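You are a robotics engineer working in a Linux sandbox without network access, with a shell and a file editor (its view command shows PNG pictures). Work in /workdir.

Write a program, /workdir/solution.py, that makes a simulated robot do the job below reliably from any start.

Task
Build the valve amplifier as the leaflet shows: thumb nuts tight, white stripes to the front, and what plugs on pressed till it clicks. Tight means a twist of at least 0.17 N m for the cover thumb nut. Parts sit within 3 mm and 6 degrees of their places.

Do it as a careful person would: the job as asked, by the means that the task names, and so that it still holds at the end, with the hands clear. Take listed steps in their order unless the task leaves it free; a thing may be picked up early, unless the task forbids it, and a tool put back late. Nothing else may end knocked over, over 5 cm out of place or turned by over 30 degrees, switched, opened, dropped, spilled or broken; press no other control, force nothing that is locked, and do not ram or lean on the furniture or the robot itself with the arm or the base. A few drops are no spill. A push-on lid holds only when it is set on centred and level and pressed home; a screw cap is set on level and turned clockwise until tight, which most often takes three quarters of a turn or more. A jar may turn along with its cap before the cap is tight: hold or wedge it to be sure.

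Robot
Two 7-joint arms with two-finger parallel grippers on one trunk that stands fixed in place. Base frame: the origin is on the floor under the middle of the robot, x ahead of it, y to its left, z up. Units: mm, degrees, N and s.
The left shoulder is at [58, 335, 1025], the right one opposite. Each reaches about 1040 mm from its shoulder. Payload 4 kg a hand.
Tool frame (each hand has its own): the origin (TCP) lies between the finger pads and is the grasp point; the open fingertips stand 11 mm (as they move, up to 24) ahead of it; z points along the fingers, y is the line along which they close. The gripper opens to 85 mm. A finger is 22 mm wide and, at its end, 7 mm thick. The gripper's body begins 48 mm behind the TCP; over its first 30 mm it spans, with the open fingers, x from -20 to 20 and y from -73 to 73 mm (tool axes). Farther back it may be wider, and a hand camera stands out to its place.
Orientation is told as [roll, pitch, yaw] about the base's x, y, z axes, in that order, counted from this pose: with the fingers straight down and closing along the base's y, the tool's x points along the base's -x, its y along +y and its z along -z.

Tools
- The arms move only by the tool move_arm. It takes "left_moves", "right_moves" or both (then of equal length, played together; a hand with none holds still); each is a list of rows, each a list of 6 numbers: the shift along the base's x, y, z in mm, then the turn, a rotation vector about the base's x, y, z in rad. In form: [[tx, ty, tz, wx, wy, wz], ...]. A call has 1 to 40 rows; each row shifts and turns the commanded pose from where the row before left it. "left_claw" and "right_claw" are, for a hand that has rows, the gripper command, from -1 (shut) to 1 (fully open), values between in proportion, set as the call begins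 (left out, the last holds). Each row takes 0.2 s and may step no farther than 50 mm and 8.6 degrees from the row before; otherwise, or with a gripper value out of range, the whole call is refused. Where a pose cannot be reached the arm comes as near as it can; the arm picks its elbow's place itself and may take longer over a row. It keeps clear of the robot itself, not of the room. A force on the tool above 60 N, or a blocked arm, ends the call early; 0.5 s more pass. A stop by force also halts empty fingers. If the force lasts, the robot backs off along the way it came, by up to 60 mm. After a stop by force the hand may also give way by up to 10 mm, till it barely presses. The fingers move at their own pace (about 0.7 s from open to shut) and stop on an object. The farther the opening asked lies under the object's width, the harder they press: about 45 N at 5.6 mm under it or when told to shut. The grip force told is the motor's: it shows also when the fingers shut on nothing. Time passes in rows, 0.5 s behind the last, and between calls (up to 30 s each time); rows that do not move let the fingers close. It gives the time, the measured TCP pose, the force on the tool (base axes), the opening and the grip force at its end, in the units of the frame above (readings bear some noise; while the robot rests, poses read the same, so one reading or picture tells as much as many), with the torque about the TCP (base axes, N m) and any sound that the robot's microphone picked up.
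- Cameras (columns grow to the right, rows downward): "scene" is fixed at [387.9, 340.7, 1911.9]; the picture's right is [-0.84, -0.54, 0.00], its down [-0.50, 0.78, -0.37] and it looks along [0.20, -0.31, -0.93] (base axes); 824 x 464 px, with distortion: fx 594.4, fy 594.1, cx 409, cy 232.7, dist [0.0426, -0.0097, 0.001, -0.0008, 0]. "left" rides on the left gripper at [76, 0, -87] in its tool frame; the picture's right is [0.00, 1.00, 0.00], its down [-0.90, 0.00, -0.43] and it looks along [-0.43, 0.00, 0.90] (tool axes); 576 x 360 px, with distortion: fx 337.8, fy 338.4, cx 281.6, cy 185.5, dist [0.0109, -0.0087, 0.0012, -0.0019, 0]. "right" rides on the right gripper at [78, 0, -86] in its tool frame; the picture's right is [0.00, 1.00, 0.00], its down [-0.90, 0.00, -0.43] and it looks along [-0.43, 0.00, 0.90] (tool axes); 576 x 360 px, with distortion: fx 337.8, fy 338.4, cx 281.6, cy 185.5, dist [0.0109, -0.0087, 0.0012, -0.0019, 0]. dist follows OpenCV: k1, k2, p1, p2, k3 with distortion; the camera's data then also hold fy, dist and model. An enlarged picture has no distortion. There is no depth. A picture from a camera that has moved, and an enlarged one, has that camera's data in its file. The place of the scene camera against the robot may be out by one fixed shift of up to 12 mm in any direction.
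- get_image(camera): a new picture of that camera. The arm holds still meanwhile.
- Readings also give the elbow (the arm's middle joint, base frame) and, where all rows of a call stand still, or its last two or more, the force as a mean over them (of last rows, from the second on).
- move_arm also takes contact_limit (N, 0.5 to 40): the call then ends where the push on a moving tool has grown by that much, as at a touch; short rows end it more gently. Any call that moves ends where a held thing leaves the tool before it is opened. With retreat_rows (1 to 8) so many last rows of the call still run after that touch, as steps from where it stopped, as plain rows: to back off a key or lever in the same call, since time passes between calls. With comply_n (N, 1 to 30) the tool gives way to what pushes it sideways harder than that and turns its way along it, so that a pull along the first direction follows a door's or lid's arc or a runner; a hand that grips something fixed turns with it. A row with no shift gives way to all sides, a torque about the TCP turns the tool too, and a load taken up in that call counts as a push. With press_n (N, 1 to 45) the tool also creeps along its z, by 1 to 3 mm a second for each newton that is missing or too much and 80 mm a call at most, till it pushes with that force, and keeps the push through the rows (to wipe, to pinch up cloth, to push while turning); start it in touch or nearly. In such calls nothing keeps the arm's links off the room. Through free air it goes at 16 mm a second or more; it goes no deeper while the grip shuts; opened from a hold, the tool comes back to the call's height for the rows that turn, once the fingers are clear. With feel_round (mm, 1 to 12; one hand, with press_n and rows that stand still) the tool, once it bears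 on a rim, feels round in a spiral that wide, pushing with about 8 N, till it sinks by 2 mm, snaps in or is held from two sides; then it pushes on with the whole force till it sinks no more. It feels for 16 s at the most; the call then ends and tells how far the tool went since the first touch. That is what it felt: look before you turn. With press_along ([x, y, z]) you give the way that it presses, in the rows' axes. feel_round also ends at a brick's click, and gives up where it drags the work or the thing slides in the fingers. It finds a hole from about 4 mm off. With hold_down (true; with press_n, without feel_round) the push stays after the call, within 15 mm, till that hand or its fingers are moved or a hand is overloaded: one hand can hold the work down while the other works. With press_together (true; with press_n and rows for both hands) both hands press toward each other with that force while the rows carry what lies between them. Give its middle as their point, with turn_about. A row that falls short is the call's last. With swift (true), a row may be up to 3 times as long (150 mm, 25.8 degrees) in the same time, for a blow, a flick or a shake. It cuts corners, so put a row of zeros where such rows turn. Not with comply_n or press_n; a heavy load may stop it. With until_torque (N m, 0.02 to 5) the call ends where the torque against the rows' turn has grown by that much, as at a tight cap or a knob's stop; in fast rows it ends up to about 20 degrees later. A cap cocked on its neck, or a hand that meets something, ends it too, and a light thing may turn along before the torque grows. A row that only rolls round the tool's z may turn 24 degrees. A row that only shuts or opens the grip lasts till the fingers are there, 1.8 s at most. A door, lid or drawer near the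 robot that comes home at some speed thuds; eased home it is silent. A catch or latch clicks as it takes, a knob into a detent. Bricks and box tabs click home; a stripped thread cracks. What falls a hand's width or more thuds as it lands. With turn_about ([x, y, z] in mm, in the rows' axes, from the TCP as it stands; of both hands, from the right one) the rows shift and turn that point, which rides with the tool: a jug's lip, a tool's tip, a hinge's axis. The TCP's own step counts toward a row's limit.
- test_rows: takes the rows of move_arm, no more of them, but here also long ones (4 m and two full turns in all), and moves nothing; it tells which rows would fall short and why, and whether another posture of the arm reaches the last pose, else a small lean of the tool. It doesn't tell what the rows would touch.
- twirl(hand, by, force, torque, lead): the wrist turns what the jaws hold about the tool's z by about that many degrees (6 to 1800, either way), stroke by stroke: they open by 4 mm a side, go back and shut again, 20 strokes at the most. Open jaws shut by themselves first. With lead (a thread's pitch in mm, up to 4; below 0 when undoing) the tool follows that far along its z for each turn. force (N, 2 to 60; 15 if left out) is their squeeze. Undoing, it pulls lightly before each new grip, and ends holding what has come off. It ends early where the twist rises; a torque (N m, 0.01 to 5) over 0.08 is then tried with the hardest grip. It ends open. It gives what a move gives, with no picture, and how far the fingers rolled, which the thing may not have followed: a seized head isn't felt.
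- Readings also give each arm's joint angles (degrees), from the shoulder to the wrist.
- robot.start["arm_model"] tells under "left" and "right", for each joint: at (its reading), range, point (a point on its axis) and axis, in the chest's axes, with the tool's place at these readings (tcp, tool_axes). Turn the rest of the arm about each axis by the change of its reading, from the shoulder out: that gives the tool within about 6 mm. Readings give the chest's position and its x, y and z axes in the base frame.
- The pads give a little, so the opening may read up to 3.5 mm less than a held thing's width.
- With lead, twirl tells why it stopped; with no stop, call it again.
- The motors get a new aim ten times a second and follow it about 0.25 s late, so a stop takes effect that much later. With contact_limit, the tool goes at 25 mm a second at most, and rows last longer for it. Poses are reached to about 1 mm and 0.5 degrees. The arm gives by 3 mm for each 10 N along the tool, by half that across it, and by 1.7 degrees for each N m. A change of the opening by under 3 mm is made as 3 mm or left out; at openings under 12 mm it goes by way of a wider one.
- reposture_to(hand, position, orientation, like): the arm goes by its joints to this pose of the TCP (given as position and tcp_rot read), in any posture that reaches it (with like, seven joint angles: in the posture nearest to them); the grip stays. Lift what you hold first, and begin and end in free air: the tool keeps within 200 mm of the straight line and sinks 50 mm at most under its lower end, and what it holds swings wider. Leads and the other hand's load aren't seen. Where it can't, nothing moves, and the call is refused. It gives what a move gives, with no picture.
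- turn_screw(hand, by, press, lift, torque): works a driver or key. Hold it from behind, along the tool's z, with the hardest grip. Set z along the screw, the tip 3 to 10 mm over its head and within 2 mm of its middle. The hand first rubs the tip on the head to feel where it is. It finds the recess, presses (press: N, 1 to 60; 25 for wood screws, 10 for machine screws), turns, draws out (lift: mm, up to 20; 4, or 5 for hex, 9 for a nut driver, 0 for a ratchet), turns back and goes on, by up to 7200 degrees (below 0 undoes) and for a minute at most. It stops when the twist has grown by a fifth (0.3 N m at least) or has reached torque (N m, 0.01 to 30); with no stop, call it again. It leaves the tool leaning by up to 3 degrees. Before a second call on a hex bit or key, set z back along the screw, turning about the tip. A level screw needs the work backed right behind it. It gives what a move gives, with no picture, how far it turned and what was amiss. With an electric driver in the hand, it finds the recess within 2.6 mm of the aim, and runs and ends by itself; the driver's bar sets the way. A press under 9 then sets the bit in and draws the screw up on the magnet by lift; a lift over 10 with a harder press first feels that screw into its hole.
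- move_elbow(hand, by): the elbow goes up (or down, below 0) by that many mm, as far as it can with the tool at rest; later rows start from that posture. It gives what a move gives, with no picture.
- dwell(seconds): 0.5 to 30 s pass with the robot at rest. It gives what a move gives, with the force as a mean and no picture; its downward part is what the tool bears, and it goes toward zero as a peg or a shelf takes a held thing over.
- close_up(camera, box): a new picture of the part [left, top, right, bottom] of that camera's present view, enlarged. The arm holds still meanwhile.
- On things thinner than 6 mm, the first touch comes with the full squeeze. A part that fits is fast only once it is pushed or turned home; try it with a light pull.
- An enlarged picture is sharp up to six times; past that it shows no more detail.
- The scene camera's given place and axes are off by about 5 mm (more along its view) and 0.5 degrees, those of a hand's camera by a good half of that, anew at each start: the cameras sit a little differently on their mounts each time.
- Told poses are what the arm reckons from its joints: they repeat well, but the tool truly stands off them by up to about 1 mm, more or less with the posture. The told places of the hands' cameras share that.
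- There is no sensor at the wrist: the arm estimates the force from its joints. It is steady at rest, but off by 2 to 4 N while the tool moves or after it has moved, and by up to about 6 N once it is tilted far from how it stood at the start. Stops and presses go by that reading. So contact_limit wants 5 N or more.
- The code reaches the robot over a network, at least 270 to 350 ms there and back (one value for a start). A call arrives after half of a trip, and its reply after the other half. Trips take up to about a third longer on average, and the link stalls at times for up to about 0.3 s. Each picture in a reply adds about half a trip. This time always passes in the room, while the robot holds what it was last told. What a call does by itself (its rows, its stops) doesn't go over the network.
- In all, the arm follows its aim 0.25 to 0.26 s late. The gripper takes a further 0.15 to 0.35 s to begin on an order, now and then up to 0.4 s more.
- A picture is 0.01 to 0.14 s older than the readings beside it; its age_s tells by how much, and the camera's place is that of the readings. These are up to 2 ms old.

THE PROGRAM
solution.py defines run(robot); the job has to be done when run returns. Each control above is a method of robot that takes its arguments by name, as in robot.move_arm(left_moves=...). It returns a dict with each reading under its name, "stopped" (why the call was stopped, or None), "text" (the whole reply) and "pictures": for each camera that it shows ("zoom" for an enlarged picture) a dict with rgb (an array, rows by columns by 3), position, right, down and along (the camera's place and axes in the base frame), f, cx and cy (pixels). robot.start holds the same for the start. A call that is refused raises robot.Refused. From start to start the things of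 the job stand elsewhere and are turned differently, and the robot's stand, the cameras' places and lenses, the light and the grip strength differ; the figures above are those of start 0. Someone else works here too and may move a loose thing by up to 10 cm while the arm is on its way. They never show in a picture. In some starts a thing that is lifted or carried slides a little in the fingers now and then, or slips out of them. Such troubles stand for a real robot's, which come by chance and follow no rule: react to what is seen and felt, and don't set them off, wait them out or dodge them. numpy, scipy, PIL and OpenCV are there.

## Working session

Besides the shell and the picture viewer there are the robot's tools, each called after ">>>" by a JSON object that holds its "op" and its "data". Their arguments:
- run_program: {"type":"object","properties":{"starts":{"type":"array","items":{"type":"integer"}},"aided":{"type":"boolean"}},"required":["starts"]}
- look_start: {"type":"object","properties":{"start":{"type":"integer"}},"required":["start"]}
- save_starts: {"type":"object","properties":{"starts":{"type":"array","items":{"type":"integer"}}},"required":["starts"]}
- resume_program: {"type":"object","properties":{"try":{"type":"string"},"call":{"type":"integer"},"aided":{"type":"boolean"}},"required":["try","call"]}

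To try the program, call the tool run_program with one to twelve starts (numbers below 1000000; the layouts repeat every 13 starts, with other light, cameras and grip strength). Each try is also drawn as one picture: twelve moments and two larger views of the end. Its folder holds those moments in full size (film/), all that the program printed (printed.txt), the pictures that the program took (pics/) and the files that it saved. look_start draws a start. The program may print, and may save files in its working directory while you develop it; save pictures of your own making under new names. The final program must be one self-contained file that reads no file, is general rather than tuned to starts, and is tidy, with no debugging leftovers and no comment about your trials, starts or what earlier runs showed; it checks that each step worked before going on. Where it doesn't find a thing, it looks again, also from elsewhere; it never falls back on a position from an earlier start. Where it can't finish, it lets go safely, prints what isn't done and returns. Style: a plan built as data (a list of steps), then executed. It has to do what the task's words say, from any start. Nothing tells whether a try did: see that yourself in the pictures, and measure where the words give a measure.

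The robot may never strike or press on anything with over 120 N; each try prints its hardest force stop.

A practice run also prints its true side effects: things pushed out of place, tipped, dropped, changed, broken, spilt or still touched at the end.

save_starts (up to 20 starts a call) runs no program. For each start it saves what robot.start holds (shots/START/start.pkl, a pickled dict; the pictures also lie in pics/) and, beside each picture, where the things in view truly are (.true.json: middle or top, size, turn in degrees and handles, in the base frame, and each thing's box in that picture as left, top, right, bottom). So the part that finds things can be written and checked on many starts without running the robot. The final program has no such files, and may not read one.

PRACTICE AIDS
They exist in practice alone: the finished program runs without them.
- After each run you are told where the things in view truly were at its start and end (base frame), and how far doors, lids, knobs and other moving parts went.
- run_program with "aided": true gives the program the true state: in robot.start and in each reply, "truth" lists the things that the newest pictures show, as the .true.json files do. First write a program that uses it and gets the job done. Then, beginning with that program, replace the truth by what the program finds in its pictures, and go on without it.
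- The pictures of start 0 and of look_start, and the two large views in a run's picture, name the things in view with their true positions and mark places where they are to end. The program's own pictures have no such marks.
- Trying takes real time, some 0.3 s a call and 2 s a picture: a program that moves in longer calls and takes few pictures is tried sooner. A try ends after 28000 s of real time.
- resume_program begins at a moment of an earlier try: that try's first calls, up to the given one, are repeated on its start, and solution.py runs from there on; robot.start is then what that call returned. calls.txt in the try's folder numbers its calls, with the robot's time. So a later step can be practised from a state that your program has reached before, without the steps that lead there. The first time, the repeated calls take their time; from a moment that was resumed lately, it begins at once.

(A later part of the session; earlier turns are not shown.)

```bash
cd /workdir; cat src/53_find.py
```

```text
# ---------------------------------------------------------------------------
# Finding things by their colours
# ---------------------------------------------------------------------------

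STEEP_ENOUGH = 0.4  # the sine of the flattest line of sight that tells where a thing lies


def tones(rgb):
    """Brightness and two hues, on a scale on which they vary evenly."""
    r, g, b = np.log(np.maximum(rgb, 0) + 25).T
    return (r + g + b) / 3, r - g, g - b


def likelihoods(rgb, names=MATERIAL):
    """For each material, the log-likelihood that each of these pixels shows it."""
    seen, odds = tones(rgb), np.full((len(names), len(rgb)), -2.5, np.float32)
    for row, name in zip(odds, names):
        for rank, look in enumerate(np.float32(LOOKS[name])):
            misfit = sum(((value - usual) / spread) ** 2 for value, usual, spread in zip(seen, tones(look[:3]), look[3:]))
            np.maximum(row, -np.log(look[3:]).sum() - 3.5 * np.log1p(misfit / 4) - min(rank, 1), out=row)
    return odds


def colour_balance(views):
    """The factors that give the mat its usual colour in the pictures of one camera."""
    rgb = np.vstack([view.rgb[::5, ::5].reshape(-1, 3) for view in views])
    usual = PALETTE[MATERIAL["mat"]]

    def mat_pixels(balance):
        odds = likelihoods(rgb * balance, ("mat", "table", "plate"))
        return (odds[0] > np.maximum(odds[1:].max(0), 5)) & (rgb @ balance > 330), odds.max(0).sum()

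    trials = np.float32([np.exp(light + np.array([red, 0, blue])) for light in (-0.3, -0.15, 0, 0.15, 0.3)
                         for red in (-0.1, -0.05, 0, 0.05, 0.1) for blue in (-0.16, -0.08, 0, 0.08, 0.16)])
    balance = max(trials, key=lambda trial: mat_pixels(trial)[1])
    for _ in range(3):
        mat = mat_pixels(balance)[0]
        balance = usual / np.median(rgb[mat], axis=0) if mat.mean() > 0.02 else balance
    return balance


class Evidence:
    """What the pixels of a view look like, against what is so far believed to be in each."""

    def __init__(self, view):
        self.view, self.eye = view, view.eye.astype(np.float32)
        self.size = (view.size + 1) // 2
        self.odds = likelihoods(view.rgb[::2, ::2].reshape(-1, 3))
        self.rays = view.rays(2 * np.indices(self.size[::-1])[::-1].reshape(2, -1).T)
        self.masked = np.isfinite(trace(view.hands, view.eye, self.rays)[0]).reshape(self.size[::-1])
        self.begin()

    def begin(self, scene=None):
        """Believes in bare ground and in what the scene holds. The hands, foreign things and flat rays tell nothing."""
        odds = self.odds[[MATERIAL["mat"], MATERIAL["table"]]]
        self.believed, self.depth = odds.max(0), np.full(len(self.rays), 5000, np.float32)
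        blind = ndimage.binary_dilation(self.masked, iterations=3).ravel() | (self.rays[:, 2] > -STEEP_ENOUGH)
        if scene:
            drop = (scene.table.pose[2, 3] - self.eye[2]) / np.minimum(self.rays[:, 2:], -1e-3)
            spots = cells(self.eye + drop * self.rays)
            blind |= scene.foreign[spots]
            self.believed = np.select([scene.off_mat[spots] < -12, scene.off_mat[spots] > 15], odds, self.believed)
            for body in [scene.chassis, *scene.things]:
                self.explain(body)
        self.depth[blind] = 0

    def locate(self, points):
        """The flat index of the pixel of each point, and whether the view holds it."""
        p = (points - self.eye) @ self.view.pose[:3, :3].astype(np.float32)
        scale = np.float32(self.view.f / 2) / np.maximum(p[..., 2], 1)
        u, v = ((p[..., k] * scale + np.float32(self.view.centre[k] / 2 + 1.5)).astype(np.int32) - 1 for k in (0, 1))
        inside = (u >= 0) & (u < self.size[0]) & (v >= 0) & (v < self.size[1])
        return (v * self.size[0] + u) * inside, inside

    def explain(self, body):
        """Takes the body as found."""
        depth, material, _ = trace([body], self.view.eye, self.rays)
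        nearer = np.flatnonzero(depth < self.depth)
        self.depth[nearer], self.believed[nearer] = depth[nearer], self.odds[material[nearer], nearer]

    def gain(self, shape, poses, spacing):
        """For each pose: how much better a shape there explains the view (log-likelihood by mm2)."""
        gains = np.zeros(len(poses), np.float32)
        near = np.flatnonzero(self.view.shows(self.view.project(poses[:, :3, 3]), -40))
        points, normals, materials, areas = shape.skin(spacing)
        for chunk in np.array_split(near, 1 + len(near) * len(points) // 300000):
            places = carried(poses[chunk], points)
            index, inside = self.locate(places)
            to_eye = np.einsum("kij,ki->kj", poses[chunk, :3, :3], self.eye - poses[chunk, :3, 3])
            span = np.sqrt(np.einsum("knj,knj->kn", places - self.eye, places - self.eye))
            facing = (to_eye @ normals.T - np.sum(points * normals, 1)) / span
            weight = np.maximum(facing, 0) * areas * (inside & (span < self.depth[index] + 2))
            weight *= (points[:, 2] >= 0) | (poses[chunk, 2, 2, None] < 0.8)  # pins stand in a holder
            odds = self.odds[materials, index] - self.believed[index]
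            gains[chunk] = np.sum(weight * odds.clip(-DOUBT[materials], 5), 1)
        return gains


def total_gain(evidence, shape, poses, spacing):
    return sum(one.gain(shape, np.asarray(poses), spacing) for one in evidence)


def climb(evidence, body, spacing, steps):
    """Moves a body uphill in its gain, by steps of (shift, lift, yaw, tilt). Gives its pose."""
    T = body.pose
    for step in steps:
        sizes = np.r_[step[0], step[0], step[1], np.radians([step[3], step[3], step[2]])]
        moves = [move for move in np.vstack([np.diag(sizes), -np.diag(sizes)]) if move.any()]
        for _ in range(5):
            poses = [T] + [twist(move, apply(T, body.shape.middle)) @ T for move in moves]
            gains = total_gain(evidence, body.shape, poses, spacing)
            if gains[1:].max() <= gains[0]:
                break
            T = poses[gains.argmax()]
    return T


def seen_as(evidence, materials, height):
    """For each view and each cell of the map at this height: its likeness to these materials, and whether it shows."""
    places = np.dstack([MAP_PLACES, np.broadcast_to(height, MAP_SIZE)]).astype(np.float32)
    odds, shown = [], []
    for one in evidence:
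        index, inside = one.locate(places)
        odds.append(np.stack([one.odds[MATERIAL[name], index] for name in materials]))
        shown.append(inside & (one.depth[index] > 0))
    return np.stack(odds, 1), np.stack(shown)


def opened(mask, radius):
    return cv2.morphologyEx(mask.astype(np.uint8), cv2.MORPH_OPEN, disc(radius)) > 0


def fit_chassis(views, T):
    return fit_edges(views, Body(CHASSIS, T), belief(6, (0.02, 0.02, 3)), reaches=(5, 3, 2, 1.5), spacing=5).pose


def fit_alone(view, chassis):
    """The fit of the chassis in one view, whose camera may be out of true."""
    level = fit_edges([view], chassis, belief((8, 8, 0.1), (0.01, 0.01, 0.5)), reaches=(10, 7, 4), spacing=8)
    return fit_edges([view], Body(CHASSIS, level.pose), belief(6, 1), reaches=(2.5, 1.5, 1), spacing=4)


def find_chassis(evidence, table):
    """The chassis as these views show it, or None."""
    height = table + MAT_THICKNESS + PLATE_HEIGHT
    (plate, mat), shown = seen_as(evidence, ("plate", "mat"), height)
    votes = np.sum(shown * np.where(plate > np.maximum(mat, 2), 1, -1), 0) > 0
    crowd = cv2.GaussianBlur(votes.astype(np.float32), (0, 0), 70 / CELL)
    middle = np.r_[MAP_PLACES.reshape(-1, 2)[crowd.argmax()], height]
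    poses = np.array([offset @ shift(middle) @ turn(Z, yaw) for offset in lattice((45, 45, 0), 15)
                      for yaw in range(0, 180, 6)])
    start = poses[total_gain(evidence, CHASSIS, poses, 22).argmax()]
    views, options = [one.view for one in evidence], []
    for T in (start, start @ turn(Z, 180)):
        T = climb(evidence, Body(CHASSIS, T), 9, [(8, 0, 3, 0), (4, 4, 1.5, 0), (2, 2, 0.7, 0)])
        chassis = Body(CHASSIS, fit_chassis(views, T))
        fits = [fit_alone(view, chassis) for view in views]
        options.append((sum(fit.count * (fit.support - 0.5) for fit in fits), chassis))
    log('chassis merits', [round(o[0]) for o in options])  #DEV
    merit, chassis = max(options, key=lambda option: option[0])
    return chassis if merit > 50 else None


def camera_turns(groups, chassis):
    """For each group of views, the turn of its camera about the fingers with which all agree on the chassis."""
    size = 6 + 3 * len(groups)
    normal, right = np.eye(size) / np.radians(0.3) ** 2, np.zeros(size)
    normal[:6, :6] = belief(20, (0.03, 0.03, 5))
    for number, views in enumerate(groups):
        for view in views:
            fit = fit_alone(view, chassis)
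            if fit.support > 0.5 and fit.count > 60:
                R, J = view.pose[:3, :3], np.eye(6, size)
                lever = chassis.middle - view.hands[0].pose[:3, 3]
                J[:, 6 + 3 * number:9 + 3 * number] = -np.vstack([np.cross(R.T, lever).T, R])
                weight = np.linalg.inv(np.linalg.inv(fit.information + belief(20, 5)) + np.linalg.inv(belief(0.7, 0.1)))
                normal += J.T @ weight @ J
                right += J.T @ weight @ motion(chassis.pose, fit.pose, chassis.middle)
    return np.linalg.solve(normal, right)[6:].reshape(-1, 3)


def best_span(coordinates, scores):
    """The stretch of a coordinate over which the scores add up to most, and that sum."""
    order = np.argsort(coordinates)
    sums = np.cumsum(scores[order])
    end = np.argmax(sums - np.minimum.accumulate(sums))
    begin = np.argmin(sums[:end + 1])
    return coordinates[order[[begin, end]]], sums[end] - sums[begin]


def find_mat(evidence, table):
    """The mat as a body, and the map of where bare table or mat shows."""
    (mat, wood), shown = seen_as(evidence, ("mat", "table"), table + MAT_THICKNESS)
    votes = np.sum(shown * (np.maximum(mat, wood) > 2) * np.clip(mat - wood, -2, 1), 0)[::2, ::2]
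    places, votes, options = MAP_PLACES[::2, ::2][votes != 0], votes[votes != 0], []
    for yaw in range(-10, 11):
        along = places @ turn(Z, yaw)[:2, :2]
        spans = np.array([[-np.inf, np.inf], np.median(along[votes > 0, 1]) + np.array([-250, 250])])
        for k in (0, 1, 0):
            within = (spans[1 - k, 0] <= along[:, 1 - k]) & (along[:, 1 - k] <= spans[1 - k, 1])
            spans[k], total = best_span(along[within, k], votes[within])
        options.append((total, yaw, spans))
    _, yaw, spans = max(options, key=lambda option: option[0])
    spans[0, 0] = max(spans[0, 0], spans[0, 1] - MAT_DEPTH)  # the floor may look like more of the mat
    slab = Shape(boxes=[((*spans[:, 0] - [0, 2], 0), (*spans[:, 1] + [2, 0], MAT_THICKNESS), "bore", "mat")])
    return Body(slab, shift(0, 0, table) @ turn(Z, yaw)), opened(np.any(shown & (wood > np.maximum(mat, 2)), 0), 4)


@dataclass(eq=False)
class Thing(Body):
    """A loose or mounted thing. Its shape has no stripe, so that only a reading of the stripe turns it about its axis."""
    kind: Kind = None
    mounted: bool = False
    stripe_seen: bool = False
    detours: int = 0  # how often it has been set down short of its seat
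    pulls: int = 0  # how many pulls it has withstood

    @property
    def upright(self):
        return lean(self.pose) < 35

    @property
    def lying(self):
        return 35 <= lean(self.pose) < 145

    @property
    def read(self):
        return self.stripe_seen or not self.kind.striped

    @property
    def overturned(self):
        """Its pose if its ends were the other way round."""
        return self.pose @ turn(X, 180, self.shape.middle)

    def lies_like(self, other):
        return np.linalg.norm(self.middle - other.middle) < 4 and self.pose[:3, 2] @ other.pose[:3, 2] > 0.99


class Scene:
    """What is known of the table and of all that stands on it."""

    def __init__(self, evidence, chassis):
        self.chassis, self.things = chassis, []
        table = chassis.pose[2, 3] - PLATE_HEIGHT - MAT_THICKNESS
        self.mat, wood = find_mat(evidence, table)
        self.table = Body(Shape(boxes=[((0, -1000, -20), (1500, 1000, 0), "table", "table")]), shift(0, 0, table))
        spots = apply(inverse(self.mat.pose), np.dstack([MAP_PLACES, np.zeros(MAP_SIZE)]))
        self.off_mat = np.maximum(self.mat.shape.low - spots, spots - self.mat.shape.high)[..., :2].max(-1)
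        self.ground = (table + MAT_THICKNESS * (self.off_mat < 1)).astype(np.float32)
        patches, _ = ndimage.label(opened(~wood & (self.off_mat > 0), 36))
        self.foreign = (patches > 0) & (np.bincount(patches.ravel())[patches] > (150 / CELL) ** 2)  # clutter or floor
        behind = (spots[..., 0] > self.mat.shape.high[0] + 8) & ~wood
        self.foreign = ndimage.binary_dilation(self.foreign, iterations=40, mask=self.foreign | behind)
        clutter = self.foreign & (MAP_PLACES[..., 0] > self.mat.middle[0])
        self.leeway = np.where(self.off_mat > 0, CELL * ndimage.distance_transform_edt(~clutter), np.inf)
        self.barrier = self.ground + np.minimum(2 * CELL * ndimage.distance_transform_edt(clutter), 250).astype(np.float32)
        beside = (self.off_mat < 190) & (MAP_PLACES[..., 0] > self.mat.middle[0] + self.mat.shape.low[0] - self.mat.shape.middle[0])
        self.vacant = (self.off_mat < 25) | (beside & wood & (self.leeway > 30))  # where things may be set down
        self.range = self.off_mat + 1000 * ndimage.binary_erosion(self.foreign, disc(12))  # how far out things lie

    def bodies(self, *but):
        return [self.chassis, self.mat, self.table, *(thing for thing in self.things if thing not in but)]

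    def terrain(self, *but, extra=(), clearance=8):
        things = [thing for thing in self.things if thing not in but]
        return Terrain(self.barrier, [self.chassis, *extra, *things], clearance)

    def move_chassis(self, T):
        """Takes the chassis to be at this pose, with all that is on it."""
        moved = T @ inverse(self.chassis.pose)
        for body in [self.chassis, *(thing for thing in self.things if thing.mounted)]:
            body.pose = moved @ body.pose

    def built(self):
        """The chassis as one body with the parts that have clicked onto it, and all other bodies."""
        riders = {thing: seat for kind in KINDS.values() if kind.clicks for seat in kind.seats if (thing := self.seated(seat))}
        shape = stacked(CHASSIS, *((thing.shape, tuple(seat[:3, 3])) for thing, seat in riders.items()))
        return Body(shape, self.chassis.pose), self.bodies(*riders)[1:]

    def seated(self, seat):
        """The thing that is mounted on a seat of the chassis, or None."""
        return next((thing for thing in self.things if thing.mounted and distance(thing.pose, self.chassis.pose @ seat) < 15), None)

    def floor(self, points):
        """The height of the table, the mat or the chassis' plate under these points."""
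        on_plate = np.all(np.abs(apply(inverse(self.chassis.pose), points)[..., :2]) < CHASSIS.high[:2], -1)
        return np.where(on_plate, self.chassis.pose[2, 3], self.ground[cells(points)])

    def settled(self, thing):
        """The thing's pose if it rests on level ground, else the pose that it has; and how far to trust it."""
        axis = thing.pose[:3, 2]
        rest = Z * np.sign(axis[2]) if abs(axis[2]) > 0.7 else unit(axis * [1, 1, 0])
        T = twist(np.r_[0, 0, 0, swing(axis, rest)], thing.middle) @ thing.pose
        points = apply(T, thing.kind.shape.hull(4))
        in_ring = thing.kind.plug and thing.upright
        foot = T[2, 3] - RING_HEIGHT if in_ring else points[:, 2].min()
        contact = points[points[:, 2] < points[:, 2].min() + 3.5]
        heights = self.floor(np.vstack([contact + 4 * way for way in (X, Y, -X, -Y)]))
        rough = heights.max() > self.ground.max() + 1 or np.ptp(heights) > 1 or (foot - heights[0] > 7 and not in_ring)
        if rough or (thing.kind.shape is COVER and rest[2] == 0):
            return thing.pose, belief(4, (7, 7, 12))
        tilt = 0.4 if rest[2] else 2.5
        return shift(0, 0, heights[0] - foot) @ T, belief((4, 4, 0.5), (tilt, tilt, 12))

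    def in_ring(self, thing):
        return thing.kind.plug and thing.upright and thing.pose[2, 3] < self.ground[cells(thing.pose[:3, 3])] + 2 * RING_HEIGHT

    def ensemble(self, thing):
        """The shape to seek a thing by, which for a plug takes in its ring, and the other bodies."""
        if not self.in_ring(thing):
            return thing.shape, self.bodies(thing)
        rings = [ring for ring in self.things if ring.shape is RING and distance(ring.pose, thing.pose) < 25]
        return stacked(thing.shape, (RING, (0, 0, -RING_HEIGHT))), self.bodies(thing, *rings)

    def fit(self, thing, views, reach=4.5, extra=()):
        """The fit of a thing that lies within this reach of where it is thought to be."""
        (T, prior), (shape, others) = self.settled(thing), self.ensemble(thing)
        T = slide_to_edges(views, Body(shape, T), lattice((reach, reach, 0), 1.5), [*others, *extra])
        return fit_edges(views, Body(shape, T), prior, [*others, *extra], (2.5, 1.5, 0.8))

    def seeds(self, evidence, within):
        """Spots at which the views see something that they don't explain."""
        places = np.dstack([MAP_PLACES, self.ground])[::2, ::2]
        places[..., 2] = self.floor(places) + 8
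        votes = np.zeros(places.shape[:2], np.float32)
        for one in evidence:
            index, inside = one.locate(places.astype(np.float32))
            strange = (one.odds.max(0) - one.believed > 1.5)[index]
            votes += inside * (np.linalg.norm(places - one.eye, axis=2) < one.depth[index]) * (2.0 * strange - 0.99)
        busy = cv2.GaussianBlur((votes > 0).astype(np.float32), (0, 0), 2.2) > 0.22
        return (places - 8 * Z)[busy & (self.range[::2, ::2] < within) & (np.indices(busy.shape).sum(0) % 2 == 0)]

    def guesses(self, evidence, kind, spots):
        """Distinct poses at which a thing of this kind may be."""
        shape, rests = kind.shape.plain, np.array(kind.rests(), np.float32)
        poses = np.tile(rests, (len(spots), 1, 1, 1))
        poses[..., :3, 3] += spots[:, None]
        gains = total_gain(evidence, shape, poses.reshape(-1, 4, 4), shape.radius / 2.2).reshape(poses.shape[:2])
        leading = (gains >= np.sort(gains)[:, -min(3, len(rests)), None]) & (gains > 0.3 * kind.least_gain)
        poses = poses[leading | ((np.abs(rests[:, 2, 2]) > 0.9) & (gains > -kind.least_gain))]
        gains = total_gain(evidence, shape, poses, min(shape.radius / 4.5, 8))
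        poses, distinct = poses[np.argsort(-gains)[:np.sum(gains > 0.7 * kind.least_gain)]], []
        middles = carried(poses, shape.middle[None])[:, 0]
        while len(poses):
            distinct.append(poses[0].astype(float))
            apart = np.linalg.norm(middles - middles[0], axis=1) > 0.35 * shape.radius + 4
            other = apart | (poses[:, :3, 2] @ poses[0, :3, 2] < 0.8)
            poses, middles = poses[other], middles[other]
        return distinct + [self.chassis.pose @ seat for seat in kind.seats]

    def clashes(self, thing):
        """Whether a thing would lie well inside another."""
        points = apply(thing.pose, thing.kind.shape.skin(5)[0])
        others = [other for other in self.things if not (other.kind.name == "ring" and thing.kind.plug and thing.upright)]
        if not any(distance(thing.pose, self.chassis.pose @ seat) < 15 for seat in thing.kind.seats):
            others.append(self.chassis)
        return any(np.mean(other.gap(points) < -3) > 0.1 for other in others
                   if np.linalg.norm(other.middle - thing.middle) < other.shape.radius + thing.shape.radius)

    def lacking(self, kind):
        return kind.count - sum(thing.kind is kind for thing in self.things)

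    def ring_under(self, thing):
        """The ring in which a plug must stand, if it is not yet known."""
        foot = np.r_[thing.pose[:2, 3], self.ground[cells(thing.pose[:3, 3])]]
        known = any(other.shape is RING and np.linalg.norm(other.pose[:3, 3] - foot) < 15 for other in self.things)
        return [Thing(RING, shift(foot), KINDS["ring"])] if self.in_ring(thing) and not known else []

    def search(self, evidence, within=220):
        """Adds the things that are lacking. Colours propose each, and its edges must bear it out."""
        for one in evidence:
            one.begin(self)
        views, spots = [one.view for one in evidence], self.seeds(evidence, within)
        sought, queue, tick, merits = list(filter(self.lacking, KINDS.values())), [], itertools.count(), {}

        def offer(thing, stage, trust):
            gain = total_gain(evidence, thing.shape, [thing.pose], thing.shape.radius / 7)[0]
            if gain * max(trust, 1) > thing.kind.least_gain:
                heapq.heappush(queue, (-gain * trust, next(tick), thing, stage, trust, len(self.things)))

        for kind in sought:
            for T in self.guesses(evidence, kind, spots):
                offer(Thing(kind.shape.plain, T, kind), "guessed", 1.3)
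        while queue:
            score, _, thing, stage, trust, known_then = heapq.heappop(queue)
            if self.lacking(thing.kind) < -1:
                continue
            if known_then < len(self.things):
                offer(thing, stage, trust)
            elif stage == "guessed":
                free = 0 if thing.upright and thing.kind.plug or not thing.kind.radius else 1
                thing.pose = climb(evidence, thing, thing.shape.radius / 6, [(3, 0, 8, 0), (1.5, 2 * free, 4, 6 * free)])
                offer(thing, "placed", 1.0)
            elif self.clashes(thing):
                continue
            elif stage in ("placed", "rival"):
                fit = self.fit(thing, views)
                thing.pose = fit.pose
                at_rim = thing.kind.shape is FUSE and apply(inverse(self.mat.pose), thing.middle)[0] < self.mat.shape.low[0] + 6
                doubtful = at_rim or self.leeway[cells(thing.middle)] < 40  # the table's rim gleams orange
                if fit.support > (0.7 if doubtful else 0.5) and fit.count > 8:
                    offer(thing, "borne out", fit.support ** 2)
                    if stage == "placed" and thing.kind.plug:
                        for kind in (kind for kind in sought if kind.plug and kind is not thing.kind):
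                            offer(Thing(kind.shape.plain, thing.pose, kind), "rival", 1.0)
            else:
                for new in [thing, *self.ring_under(thing)]:
                    merits[new] = -score * trust
                    self.things.append(new)
                    for one in evidence:
                        one.explain(new)
        for thing in sorted(merits, key=merits.get):
            if self.lacking(thing.kind) < 0:
                self.things.remove(thing)
```

```bash
cd /workdir; cat src/55_hand.py; cat src/60_work.py
```

```text
# ---------------------------------------------------------------------------
# One hand: its readings, its moves and its camera
# ---------------------------------------------------------------------------

LOADED_CHANGE_COST = 25.0  # of a change of posture with something in the hand


class Trouble(Exception):
    """A step did not go as it should; it may be tried again."""


class Link:
    """The robot, with its newest readings, and whether something was heard to click home and not come off since."""

    def __init__(self, robot):
        self.robot, self.readings, self.clicked = robot, dict(robot.start), False

    def call(self, name, **arguments):
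        try:
            reply = getattr(self.robot, name)(**arguments)
        except self.robot.Refused as refusal:
            raise Trouble(f"{name} was refused: {refusal}") from refusal
        self.readings.update(reply)
        heard = " ".join(line for line in reply["text"].splitlines() if line.startswith("heard"))
        for sound in re.findall("snap|click|pop", heard):
            self.clicked = sound != "pop"
        note(self, name, arguments, reply)  #DEV
        return reply


class Hand:
    SIGHT = unit([0, -0.19, 1])  # in the camera's frame: the middle of what it sees above the fingers

    def __init__(self, link, name):
        self.link, self.name = link, name
        start = link.robot.start
        self.side = 1 if name == "left" else -1
        self.arm = Kinematics(start["arm_model"][name], pose(np.transpose(start["chest axes"]), start["chest position"]))
        self.lens = View(link.call("get_image", camera=name)["pictures"][name])
        self.told_mount = self.mount = inverse(self.pose) @ self.lens.told  # the camera in the tool frame
        self.balance = np.ones(3, np.float32)
        self.aim, self.parked = self.pose, False
        self.mishaps = []  # the poses at which it has run into trouble in this step

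    def reading(self, what):
        return np.array(self.link.readings[f"{self.name}_{what}"], float)

    @property
    def pose(self):
        R = Rotation.from_euler("xyz", self.reading("tcp_rot"), degrees=True).as_matrix()
        return pose(R @ FINGERS_DOWN, self.reading("position"))

    @property
    def width(self):
        return float(self.reading("width"))

    @property
    def joints(self):
        return self.reading("joint angles")

    def follow(self, path, width=None, **options):
        """Moves through these poses, one a row; the fingers set out for the width as it begins."""
        if width is not None:
            options[f"{self.name}_claw"] = float(np.clip(width / 42.5 - 1, -1, 1))
        for first in range(0, len(path), 40):
            poses = [self.aim, *path[first:first + 40]]
            rows = [np.r_[B[:3, 3] - A[:3, 3], rotvec(B[:3, :3] @ A[:3, :3].T)].tolist()
                    for A, B in zip(poses, poses[1:])]
            reply = self.link.call("move_arm", **{f"{self.name}_moves": rows}, **options)
            moved(self, poses, reply, options)  #DEV
            self.aim = self.pose if reply["stopped"] or {"press_n", "comply_n"} & set(options) else poses[-1]
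            if reply["stopped"]:
                break
        return reply

    def move(self, *goals, step=45.0, **options):
        """Moves in straight lines through the goals."""
        path = [T for A, B in zip((self.aim, *goals), goals) for T in blend(A, B, step=step)]
        return self.follow(path, **options)

    def creep(self, *goals):
        """Moves gently, and tells whether it got through. The force reading wavers, so a touch must come twice."""
        touched = all(self.move(*way, step=10, contact_limit=9)["stopped"] for way in (goals, goals[-1:]))
        return not self.off(goals[-1], 3.5 if touched else 6)

    def grip(self, width):
        return self.follow([self.aim], width=width)

    def push(self, force, **options):
        """Presses down with this force, which stays on."""
        return self.follow([self.aim] * 3, press_n=force, press_along=[0, 0, -1], **options)

    def ease_off(self):
        """Takes off most of the push that the hand has on something below it."""
        if self.reading("force")[2] > 11:
            self.push(6)

    def rise(self, height):
        """Goes straight up, and tells whether it got there. A push that was still on leaves it short at first."""
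        goal = raised(self.aim, height)
        for _ in range(2):
            stopped = self.move(goal, step=20)["stopped"]
            if stopped or not self.off(goal, 4):
                return not stopped
            self.aim = self.pose
        return False

    def off(self, goal, slack):
        return distance(self.pose, goal) > slack or angle_between(self.pose, goal) > 0.6 * slack

    def route(self, goal, terrain, load):
        """The rows to the goal, rolling whichever way the wrist can, with their ease and the last posture."""
        routes = []
        for long_way in (False, True):
            path = terrain.arch(self.aim, goal, load, long_way)
            joints, ease = self.arm.follow(self.joints, path)
            routes.append((path, ease, joints))
            if ease > 5:
                break
        return max(routes, key=lambda route: route[1])

    def dread(self, poses):
        """A cost for each of these poses that is like one at which something has gone wrong."""
        return sum(6 * ((np.linalg.norm(poses[:, :2, 3] - T[:2, 3], axis=1) < 30)
                        & (np.einsum("kij,ij->k", poses[:, :3, :3], T[:3, :3]) > 2.75)) for T in self.mishaps)

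    def passage(self, joints, start, goal):
        """A cost for the way to a goal in one posture, for long rolls and joint stops; and the joints over the goal."""
        over = raised(goal, 70)
        for long_way in (False, True):
            reached, ease = self.arm.follow(joints, [*blend(start, over, long_way, 70, 15), goal, over])
            if ease > 5:
                return 1.5 * long_way + max(15 - ease, 0) / 3, reached
        return np.inf, None

    def fresh_postures(self, goal, then=None):
        """Some postures at a goal, the best first, each with a cost for taking it and for going on to a second goal."""
        options = []
        for postures, eases in zip(*(found[:, 0] for found in self.arm.postures([goal]))):
            for joints, ease in ((postures[k], eases[k]) for k in eases.argsort()[[-1, -4]] if eases[k] > 1):
                onward = 0 if then is None else min(self.passage(joints, goal, then)[0], LOADED_CHANGE_COST)
                options.append((3 + 2 * (joints[5] * self.joints[5] < 0) + max(25 - ease, 0) / 4 + onward, joints))
        return sorted(options, key=lambda option: option[0])

    def strain(self, goal, then=None):
        """A cost for the way to a goal and on to a second, with the changes of posture that it takes."""
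        cost, joints = self.passage(self.joints, self.aim, goal)
        if then is not None and cost < np.inf:
            cost += min(self.passage(joints, raised(goal, 70), then)[0], LOADED_CHANGE_COST)
        fresh = self.fresh_postures(raised(goal, 70), then) if cost > 8 else []
        return min(cost, fresh[0][0] if fresh else 2 * LOADED_CHANGE_COST)

    def stranded(self, joints, goal, then):
        """Whether the arm could not go on from a goal in this posture, but could in another."""
        return (then is not None and self.passage(joints, goal, then)[0] == np.inf
                and any(cost < LOADED_CHANGE_COST for cost, _ in self.fresh_postures(goal, then)))

    def travel(self, goal, terrain, load, width=None, then=None):
        """Goes through free air, by way of a change of posture if the goal asks for one, or a goal after it."""
        for slack, further in ((3.5, then), (7, None)):
            path, ease, joints = self.route(goal, terrain, load)
            if ease < 1 or self.stranded(joints, goal, then):
                self.change_posture(goal, terrain, load, then)
                path = terrain.arch(self.aim, goal, load)
            stopped = self.follow(path, width)["stopped"]
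            if stopped:
                raise Trouble(f"the {self.name} hand did not get through: {stopped}")
            if not self.off(goal, slack) and not self.stranded(self.joints, goal, further):
                return
            self.aim = self.pose
        raise Trouble(f"the {self.name} hand fell short")

    def change_posture(self, goal, terrain, load, then):
        """Draws back, and takes the best posture for the goal that the arm finds a way to."""
        if not self.fresh_postures(goal):
            raise Trouble(f"a pose is out of the {self.name} hand's reach")
        before, after = (pose(T[:3, :3], np.array([x, 380 * self.side, z]) + 230 * T[:3, 2])
                         for T, x, z in ((self.aim, 380, 1300), (goal, 470, 1330)))
        if self.aim[0, 3] > 520 or self.aim[2, 3] < 1000:
            self.follow(terrain.arch(self.aim, before, load))
        rotation = Rotation.from_matrix(after[:3, :3] @ FINGERS_DOWN).as_euler("xyz", degrees=True)
        likes = [np.clip(self.arm.follow(joints, terrain.arch(goal, after, load))[0], *self.arm.limits.T).tolist()
                 for _, joints in self.fresh_postures(goal, then)]
        for like in [{"like": like} for like in 2 * likes] + [{}]:
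            with contextlib.suppress(Trouble):
                self.link.call("reposture_to", hand=self.name, position=after[:3, 3].tolist(),
                               orientation=rotation.tolist(), **like)
                self.aim = self.pose
                return
        raise Trouble(f"the {self.name} arm found no way to another posture")

    def facing(self, T, target, span):
        """The tool's pose, turned like T, from which the camera sees the target at this distance."""
        return shift(target - apply(T @ self.mount, span * self.SIGHT)) @ T

    def vantages(self, target, span, towards):
        """The poses from which the camera sees the target from this direction."""
        down = pose(FINGERS_DOWN)
        T = twist(np.r_[0, 0, 0, swing((down @ self.mount)[:3, :3] @ self.SIGHT, -towards)], np.zeros(3)) @ down
        return np.array([self.facing(turn(towards, roll) @ T, target, span) for roll in range(0, 360, 30)])

    def sees(self, point, span):
        """Whether a point is in the camera's view, above the fingers and within this distance."""
        x, y, z = apply(inverse(self.pose @ self.mount), point)
        return 0 < z < span and abs(x) < 0.7 * z and -0.45 * z < y < 0.35 * z

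    def close_up(self, box):
        view = View(self.link.call("close_up", camera=self.name, box=box)["pictures"]["zoom"])
        view.rgb, view.tool, view.width = view.rgb * self.balance, self.pose, self.width
        self.locate(view)
        keep(self, view)  #DEV
        return view

    def locate(self, view):
        """Places a view and the hand in it. The camera's told pose is steadier than the tool's."""
        tool = view.told @ inverse(self.told_mount)
        view.pose = tool @ self.mount
        view.hands = [Body(gripper(round(np.clip(view.width + 2, 0, 85))), tool)]

    def picture(self, points):
        """An enlarged picture that holds these points. Later moves start from where it shows the hand to be."""
        self.lens.pose = self.pose @ self.mount
        pixels, size = self.lens.project(points), self.lens.size
        half = size / 2 * np.clip((np.ptp(pixels, axis=0) / size).max(), 1 / 6, 1)
        middle = np.clip((pixels.min(0) + pixels.max(0)) / 2, half, size - half)
        view = self.close_up(np.round(np.r_[middle - half, middle + half]).astype(int).tolist())
        self.aim = view.hands[0].pose
        return view

    def panorama(self):
        """Two pictures that hold all that the camera sees above the fingers."""
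        width, height = self.lens.size.tolist()
        return [self.close_up([int(left * width), 0, int((left + 0.69) * width), int(0.69 * height)]) for left in (0, 0.31)]

    def calibrate(self, views):
        """Finds the camera's true place against the fingers, which must be half open, and its colour balance."""
        mounts = np.array([self.told_mount] + [inverse(view.tool) @ view.told for view in views])
        self.told_mount = pose(Rotation.from_matrix(mounts[:, :3, :3]).mean().as_matrix(), mounts[:, :3, 3].mean(0))
        self.balance = colour_balance(views)
        pads = pad_edges(self.width)
        view = self.picture(apply(self.pose, [(11, y, z) for y in (-44, 44) for z in (-22, 32)]))
        view.pose, view.hands = self.told_mount, []
        T = slide_to_edges([view], Body(pads, np.eye(4)), lattice((8, 8, 11), 1.5, self.told_mount[:3, :3]))
        fit = fit_edges([view], Body(pads, T), belief(4, 0.001), reaches=(1.5, 1, 0.5, 0.5), spacing=1)
        log('fingers', self.name, round(fit.support, 2), fit.pose[:3, 3], self.balance)  #DEV
        self.mount = inverse(fit.pose) @ self.told_mount if fit.support > 0.5 else self.told_mount
        for view in views:
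            view.rgb = view.rgb * self.balance
            self.locate(view)


# ---------------------------------------------------------------------------
# The workplace: getting about in it, and keeping track of what is in it
# ---------------------------------------------------------------------------

# From where a hand surveys its half of the table: the point that it looks at (x, and y to its own side),
# the camera's distance, and the tool's yaw and tilt.
SURVEY_STANCES = [(665, 230, 500, 0, 17), (688, 230, 580, 180, -21)]
FURTHER_STANCES = [(680, 20, 450, 180, -30), (690, 500, 480, 180, -21), (830, 260, 480, 180, -35), (540, 300, 450, 180, -5)]
# From where a thing is studied: the bearing and the slant of the camera as seen from it.
SIDE_LOOKS = [(bearing, 35) for bearing in (180, 100, 260, 0, 50, 310, 140, 220, 75, 285, 25, 335)]
TOP_LOOKS = [(180, 20), (290, 20), (70, 20)]
UNKNOWN_TABLE = Terrain(np.full(MAP_SIZE, TABLE_HEIGHT + 150, np.float32))


@dataclass(eq=False)
class Load:
    """A thing in a hand."""
    hand: Hand
    thing: Thing
    grasp: np.ndarray
    width: int
    troubles: int = 0

    @property
    def points(self):
        return np.vstack([gripper_points(self.width), apply(inverse(self.grasp), self.thing.kind.shape.hull(6))])

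    @property
    def gripped(self):
        return abs(self.hand.width - self.width) < 5.5

    def confirm(self):
        if not self.gripped:
            raise Trouble(f"the {self.thing.kind.name} has slipped")


class Workplace:
    """The two hands and what they know of the table."""

    def __init__(self, robot):
        self.link = Link(robot)
        self.hands = [Hand(self.link, name) for name in ("left", "right")]
        self.scene = self.planner = self.load = None
        self.troubled = False

    def terrain(self, *but):
        """What stands on the table. A load is kept well over it, since it may slide down in the fingers."""
        slide = min(0.45 * self.load.thing.shape.high[2], 30) if self.load else 0
        return self.scene.terrain(*but, clearance=8 + slide) if self.scene else UNKNOWN_TABLE

    def go(self, hand, T, width=None, then=None):
        """Takes a hand through free air. An empty one opens to the width on its way, and gets ready for a further pose."""
        hand.parked = False
        hand.mishaps.append(T)  # unless it gets there
        if self.load and self.load.hand is hand:
            hand.travel(T, self.terrain(), self.load.points)
        else:
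            openings = sorted(int(np.clip(opening, 0, 85)) for opening in (hand.width, width or hand.width))
            hand.travel(T, self.terrain(), closing_points(*openings), width, then)
        hand.mishaps.pop()

    def park(self, hand):
        """Takes a hand out of the other's way, to where its camera watches that work from the side."""
        if not hand.parked:
            self.go(hand, tool_pose((390, 420 * hand.side, 1170), -50 * hand.side, 45))
            hand.parked = True

    def use(self, hand):
        for other in self.hands:
            if other is not hand:
                self.park(other)

    def hover(self, hand, tool, width, then=None):
        """Takes an empty hand, opened to the width, to just over a pose."""
        self.use(hand)
        self.go(hand, raised(tool, max(30, self.terrain().headroom([tool], gripper_points(width))[0])), width, then)

    def views_from(self, hand, stance):
        x, y, span, yaw, tilt = stance
        target = np.array([x, y * hand.side, TABLE_HEIGHT + MAT_THICKNESS])
        self.go(hand, hand.facing(tool_pose((0, 0, 0), yaw, tilt), target, span), HALF_OPEN)
        return hand.panorama()

    def look_from(self, target, towards, span):
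        """Takes the hand that gets there most easily to where it sees a point from one side, if need be from
        higher up and nearer. Gives that hand."""
        terrain, options = self.terrain(), []
        for lift, share in ((0, 1), (0.3, 0.85), (0.65, 0.75), (1, 0.7)):
            for hand in self.hands:
                poses = hand.vantages(target, share * span, unit(towards + lift * Z))
                poses = poses[(terrain.headroom(poses, gripper_points(60)) == 0) & (poses[:, 2, 2] < -0.4)]
                eases = hand.arm.postures(poses)[1].max((0, 2)) if len(poses) else ()
                options += [(angle_between(hand.aim, T) / 60 + 3 * hand.parked + 20 / ease, hand, T)
                            for T, ease in zip(poses, eases) if ease > 10]
            if options:
                options.sort(key=lambda option: option[0])
                _, hand, T = min(options[:5], key=lambda option: option[0] + option[1].strain(option[2]))
                self.use(hand)
                self.go(hand, T, 60)
                return hand
        return None

    def seek_chassis(self, groups):
        """The chassis, as each hand's group of views shows it. They grow by further views till they do."""
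        further = list(itertools.product(FURTHER_STANCES, zip(self.hands, groups)))
        while not (chassis := find_chassis([Evidence(view) for views in groups for view in views], TABLE_HEIGHT)):
            if not further:
                raise Trouble("the chassis was not found")
            stance, (hand, views) = further.pop(0)
            self.use(hand)
            views += self.views_from(hand, stance)
        return chassis

    def survey(self):
        """Calibrates the cameras, and finds the chassis, the mat and all that lies around."""
        groups = [[view for stance in SURVEY_STANCES for view in self.views_from(hand, stance)] for hand in self.hands]
        for hand, views in zip(self.hands, groups):
            hand.calibrate(views)
        chassis = self.seek_chassis(groups)
        views = groups[0] + groups[1]
        for _ in range(2):
            for hand, group, error in zip(self.hands, groups, camera_turns(groups, chassis)):
                hand.mount = hand.mount @ twist(np.r_[0, 0, 0, error], inverse(hand.mount)[:3, 3])
                for view in group:
                    hand.locate(view)
            chassis.pose = fit_chassis(views, chassis.pose)
        evidence = [Evidence(view) for view in views]
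        self.scene = Scene(evidence, chassis)
        self.scene.search(evidence)
        self.planner = Planner(self.scene, self.hands)
        log('survey', chassis.pose[:3, 3], heading(chassis.pose[:3, 0]), [(k.name, self.scene.lacking(k)) for k in KINDS.values() if self.scene.lacking(k)])  #DEV
        return True

    def confirm_chassis(self, view, *extra):
        """Refits the chassis in a view. If it isn't there, finds it anew, which ends what the hand was doing."""
        if not follow_chassis(view, self.scene, extra):
            busy_first = sorted(self.hands, key=lambda hand: hand.parked)
            views = {hand: self.views_from(hand, SURVEY_STANCES[1]) for hand in busy_first}
            self.scene.move_chassis(self.seek_chassis([views[hand] for hand in self.hands]).pose)
            raise Trouble("the chassis was not where it had been")

    def witness(self, place):
        """A view of the load over its place as the idle hand sees it, if it does, set right by what takes it there."""
        busy, thing = self.load.hand, self.load.thing
        idle = next(hand for hand in self.hands if hand is not busy)
        if not (place.holder and idle.parked and idle.sees(thing.middle, 1000)):
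            return []
        view = idle.picture(np.vstack([around(thing.middle, thing.shape.radius), around(place.pose[:3, 3], 45)]))
        view.hands.append(Body(gripper(round(busy.width + 2)), busy.aim))
        holder, others = self.scene.built() if place.holder is self.scene.chassis else (place.holder, self.scene.bodies(place.holder))
        T = slide_to_edges([view], holder, lattice((6, 6, 0), 1.5, view.pose[:3, :3]), [*others, thing])
        fit = fit_edges([view], Body(holder.shape, T), belief((3, 3, 0.1), 0.01, view.pose[:3, :3]), [*others, thing], (2, 1, 0.7))
        log('witness', round(fit.support, 2), fit.count, fit.pose[:3, 3] - holder.pose[:3, 3])  #DEV
        view.pose = holder.pose @ inverse(fit.pose) @ view.pose
        return [view] if fit.support > 0.4 and fit.count > 12 else []

    def loose(self, kind):
        return [thing for thing in self.scene.things if thing.kind is kind and not thing.mounted]

    def hunt(self, kind, near=None):
        """Looks from one side after another till all things of a kind are known again."""
        views = []
        for towards in [direction(180, 8), direction(90, 28), direction(270, 28)] if near is not None else ():
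            if hand := self.look_from(near, towards, 330):
                views.append(hand.picture(around(near, 130)))
                review(self.scene, views)
                if not self.scene.lacking(kind):
                    return
        hands = sorted(self.hands, key=lambda hand: hand.parked)
        for stance, hand in itertools.product(SURVEY_STANCES[::-1] + FURTHER_STANCES, hands):
            self.use(hand)
            views = views[-6:] + self.views_from(hand, stance)
            review(self.scene, views)
            if not self.scene.lacking(kind):
                return

    def study(self, thing):
        """Looks at a thing from one side after another till it is seen, with its stripe, or proves to be elsewhere."""
        blank, along = 0, heading(thing.pose[:3, 2])
        looks = SIDE_LOOKS if thing.kind.plug else TOP_LOOKS
        for bearing, slant in [(along, 40), (along + 180, 40), *TOP_LOOKS] if thing.lying else looks:
            if hand := self.look_from(thing.middle, direction(bearing, slant), 300):
                view = hand.picture(around(thing.middle, 60))
                if not shows_well(view, thing, self.scene.bodies(thing), 0.4):
                    continue
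                if thing not in review(self.scene, [view], thing):
                    return self.miss(thing)
                wanted = thing.kind.striped and (thing.upright or thing.lying and not thing.kind.plug)
                if not wanted or read_stripe(view, thing, self.scene.bodies(thing)):
                    return self.read_others(hand) if thing.kind.plug else None
                blank += 1
        if blank < 2 or thing.kind.plug or not thing.upright:
            raise Trouble(f"a {thing.kind.name} could not be seen well enough")
        thing.pose = thing.overturned  # a knob with no stripe on top stands on its head

    def read_others(self, hand):
        """Reads the stripes of the other standing plugs that the hand's camera sees from where it is."""
        for thing in self.scene.things:
            if thing.kind.plug and thing.upright and not thing.read and hand.sees(thing.pose[:3, 3], 400):
                view = hand.picture(around(thing.middle, 55))
                fit = self.scene.fit(thing, [view], 3)
                log('other', thing.kind.name, thing.middle, fit.pose[:3, 3] - thing.pose[:3, 3], round(fit.support, 2), fit.count)  #DEV
                if fit.support > 0.6 and fit.count > 50:
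                    thing.pose = fit.pose
                    read_stripe(view, thing, self.scene.bodies(thing))

    def miss(self, thing):
        """Gives up a thing that is not where it was, and looks for it around there."""
        if thing in self.scene.things:
            self.scene.things.remove(thing)
        if self.scene.lacking(thing.kind):
            self.hunt(thing.kind, thing.middle)
```

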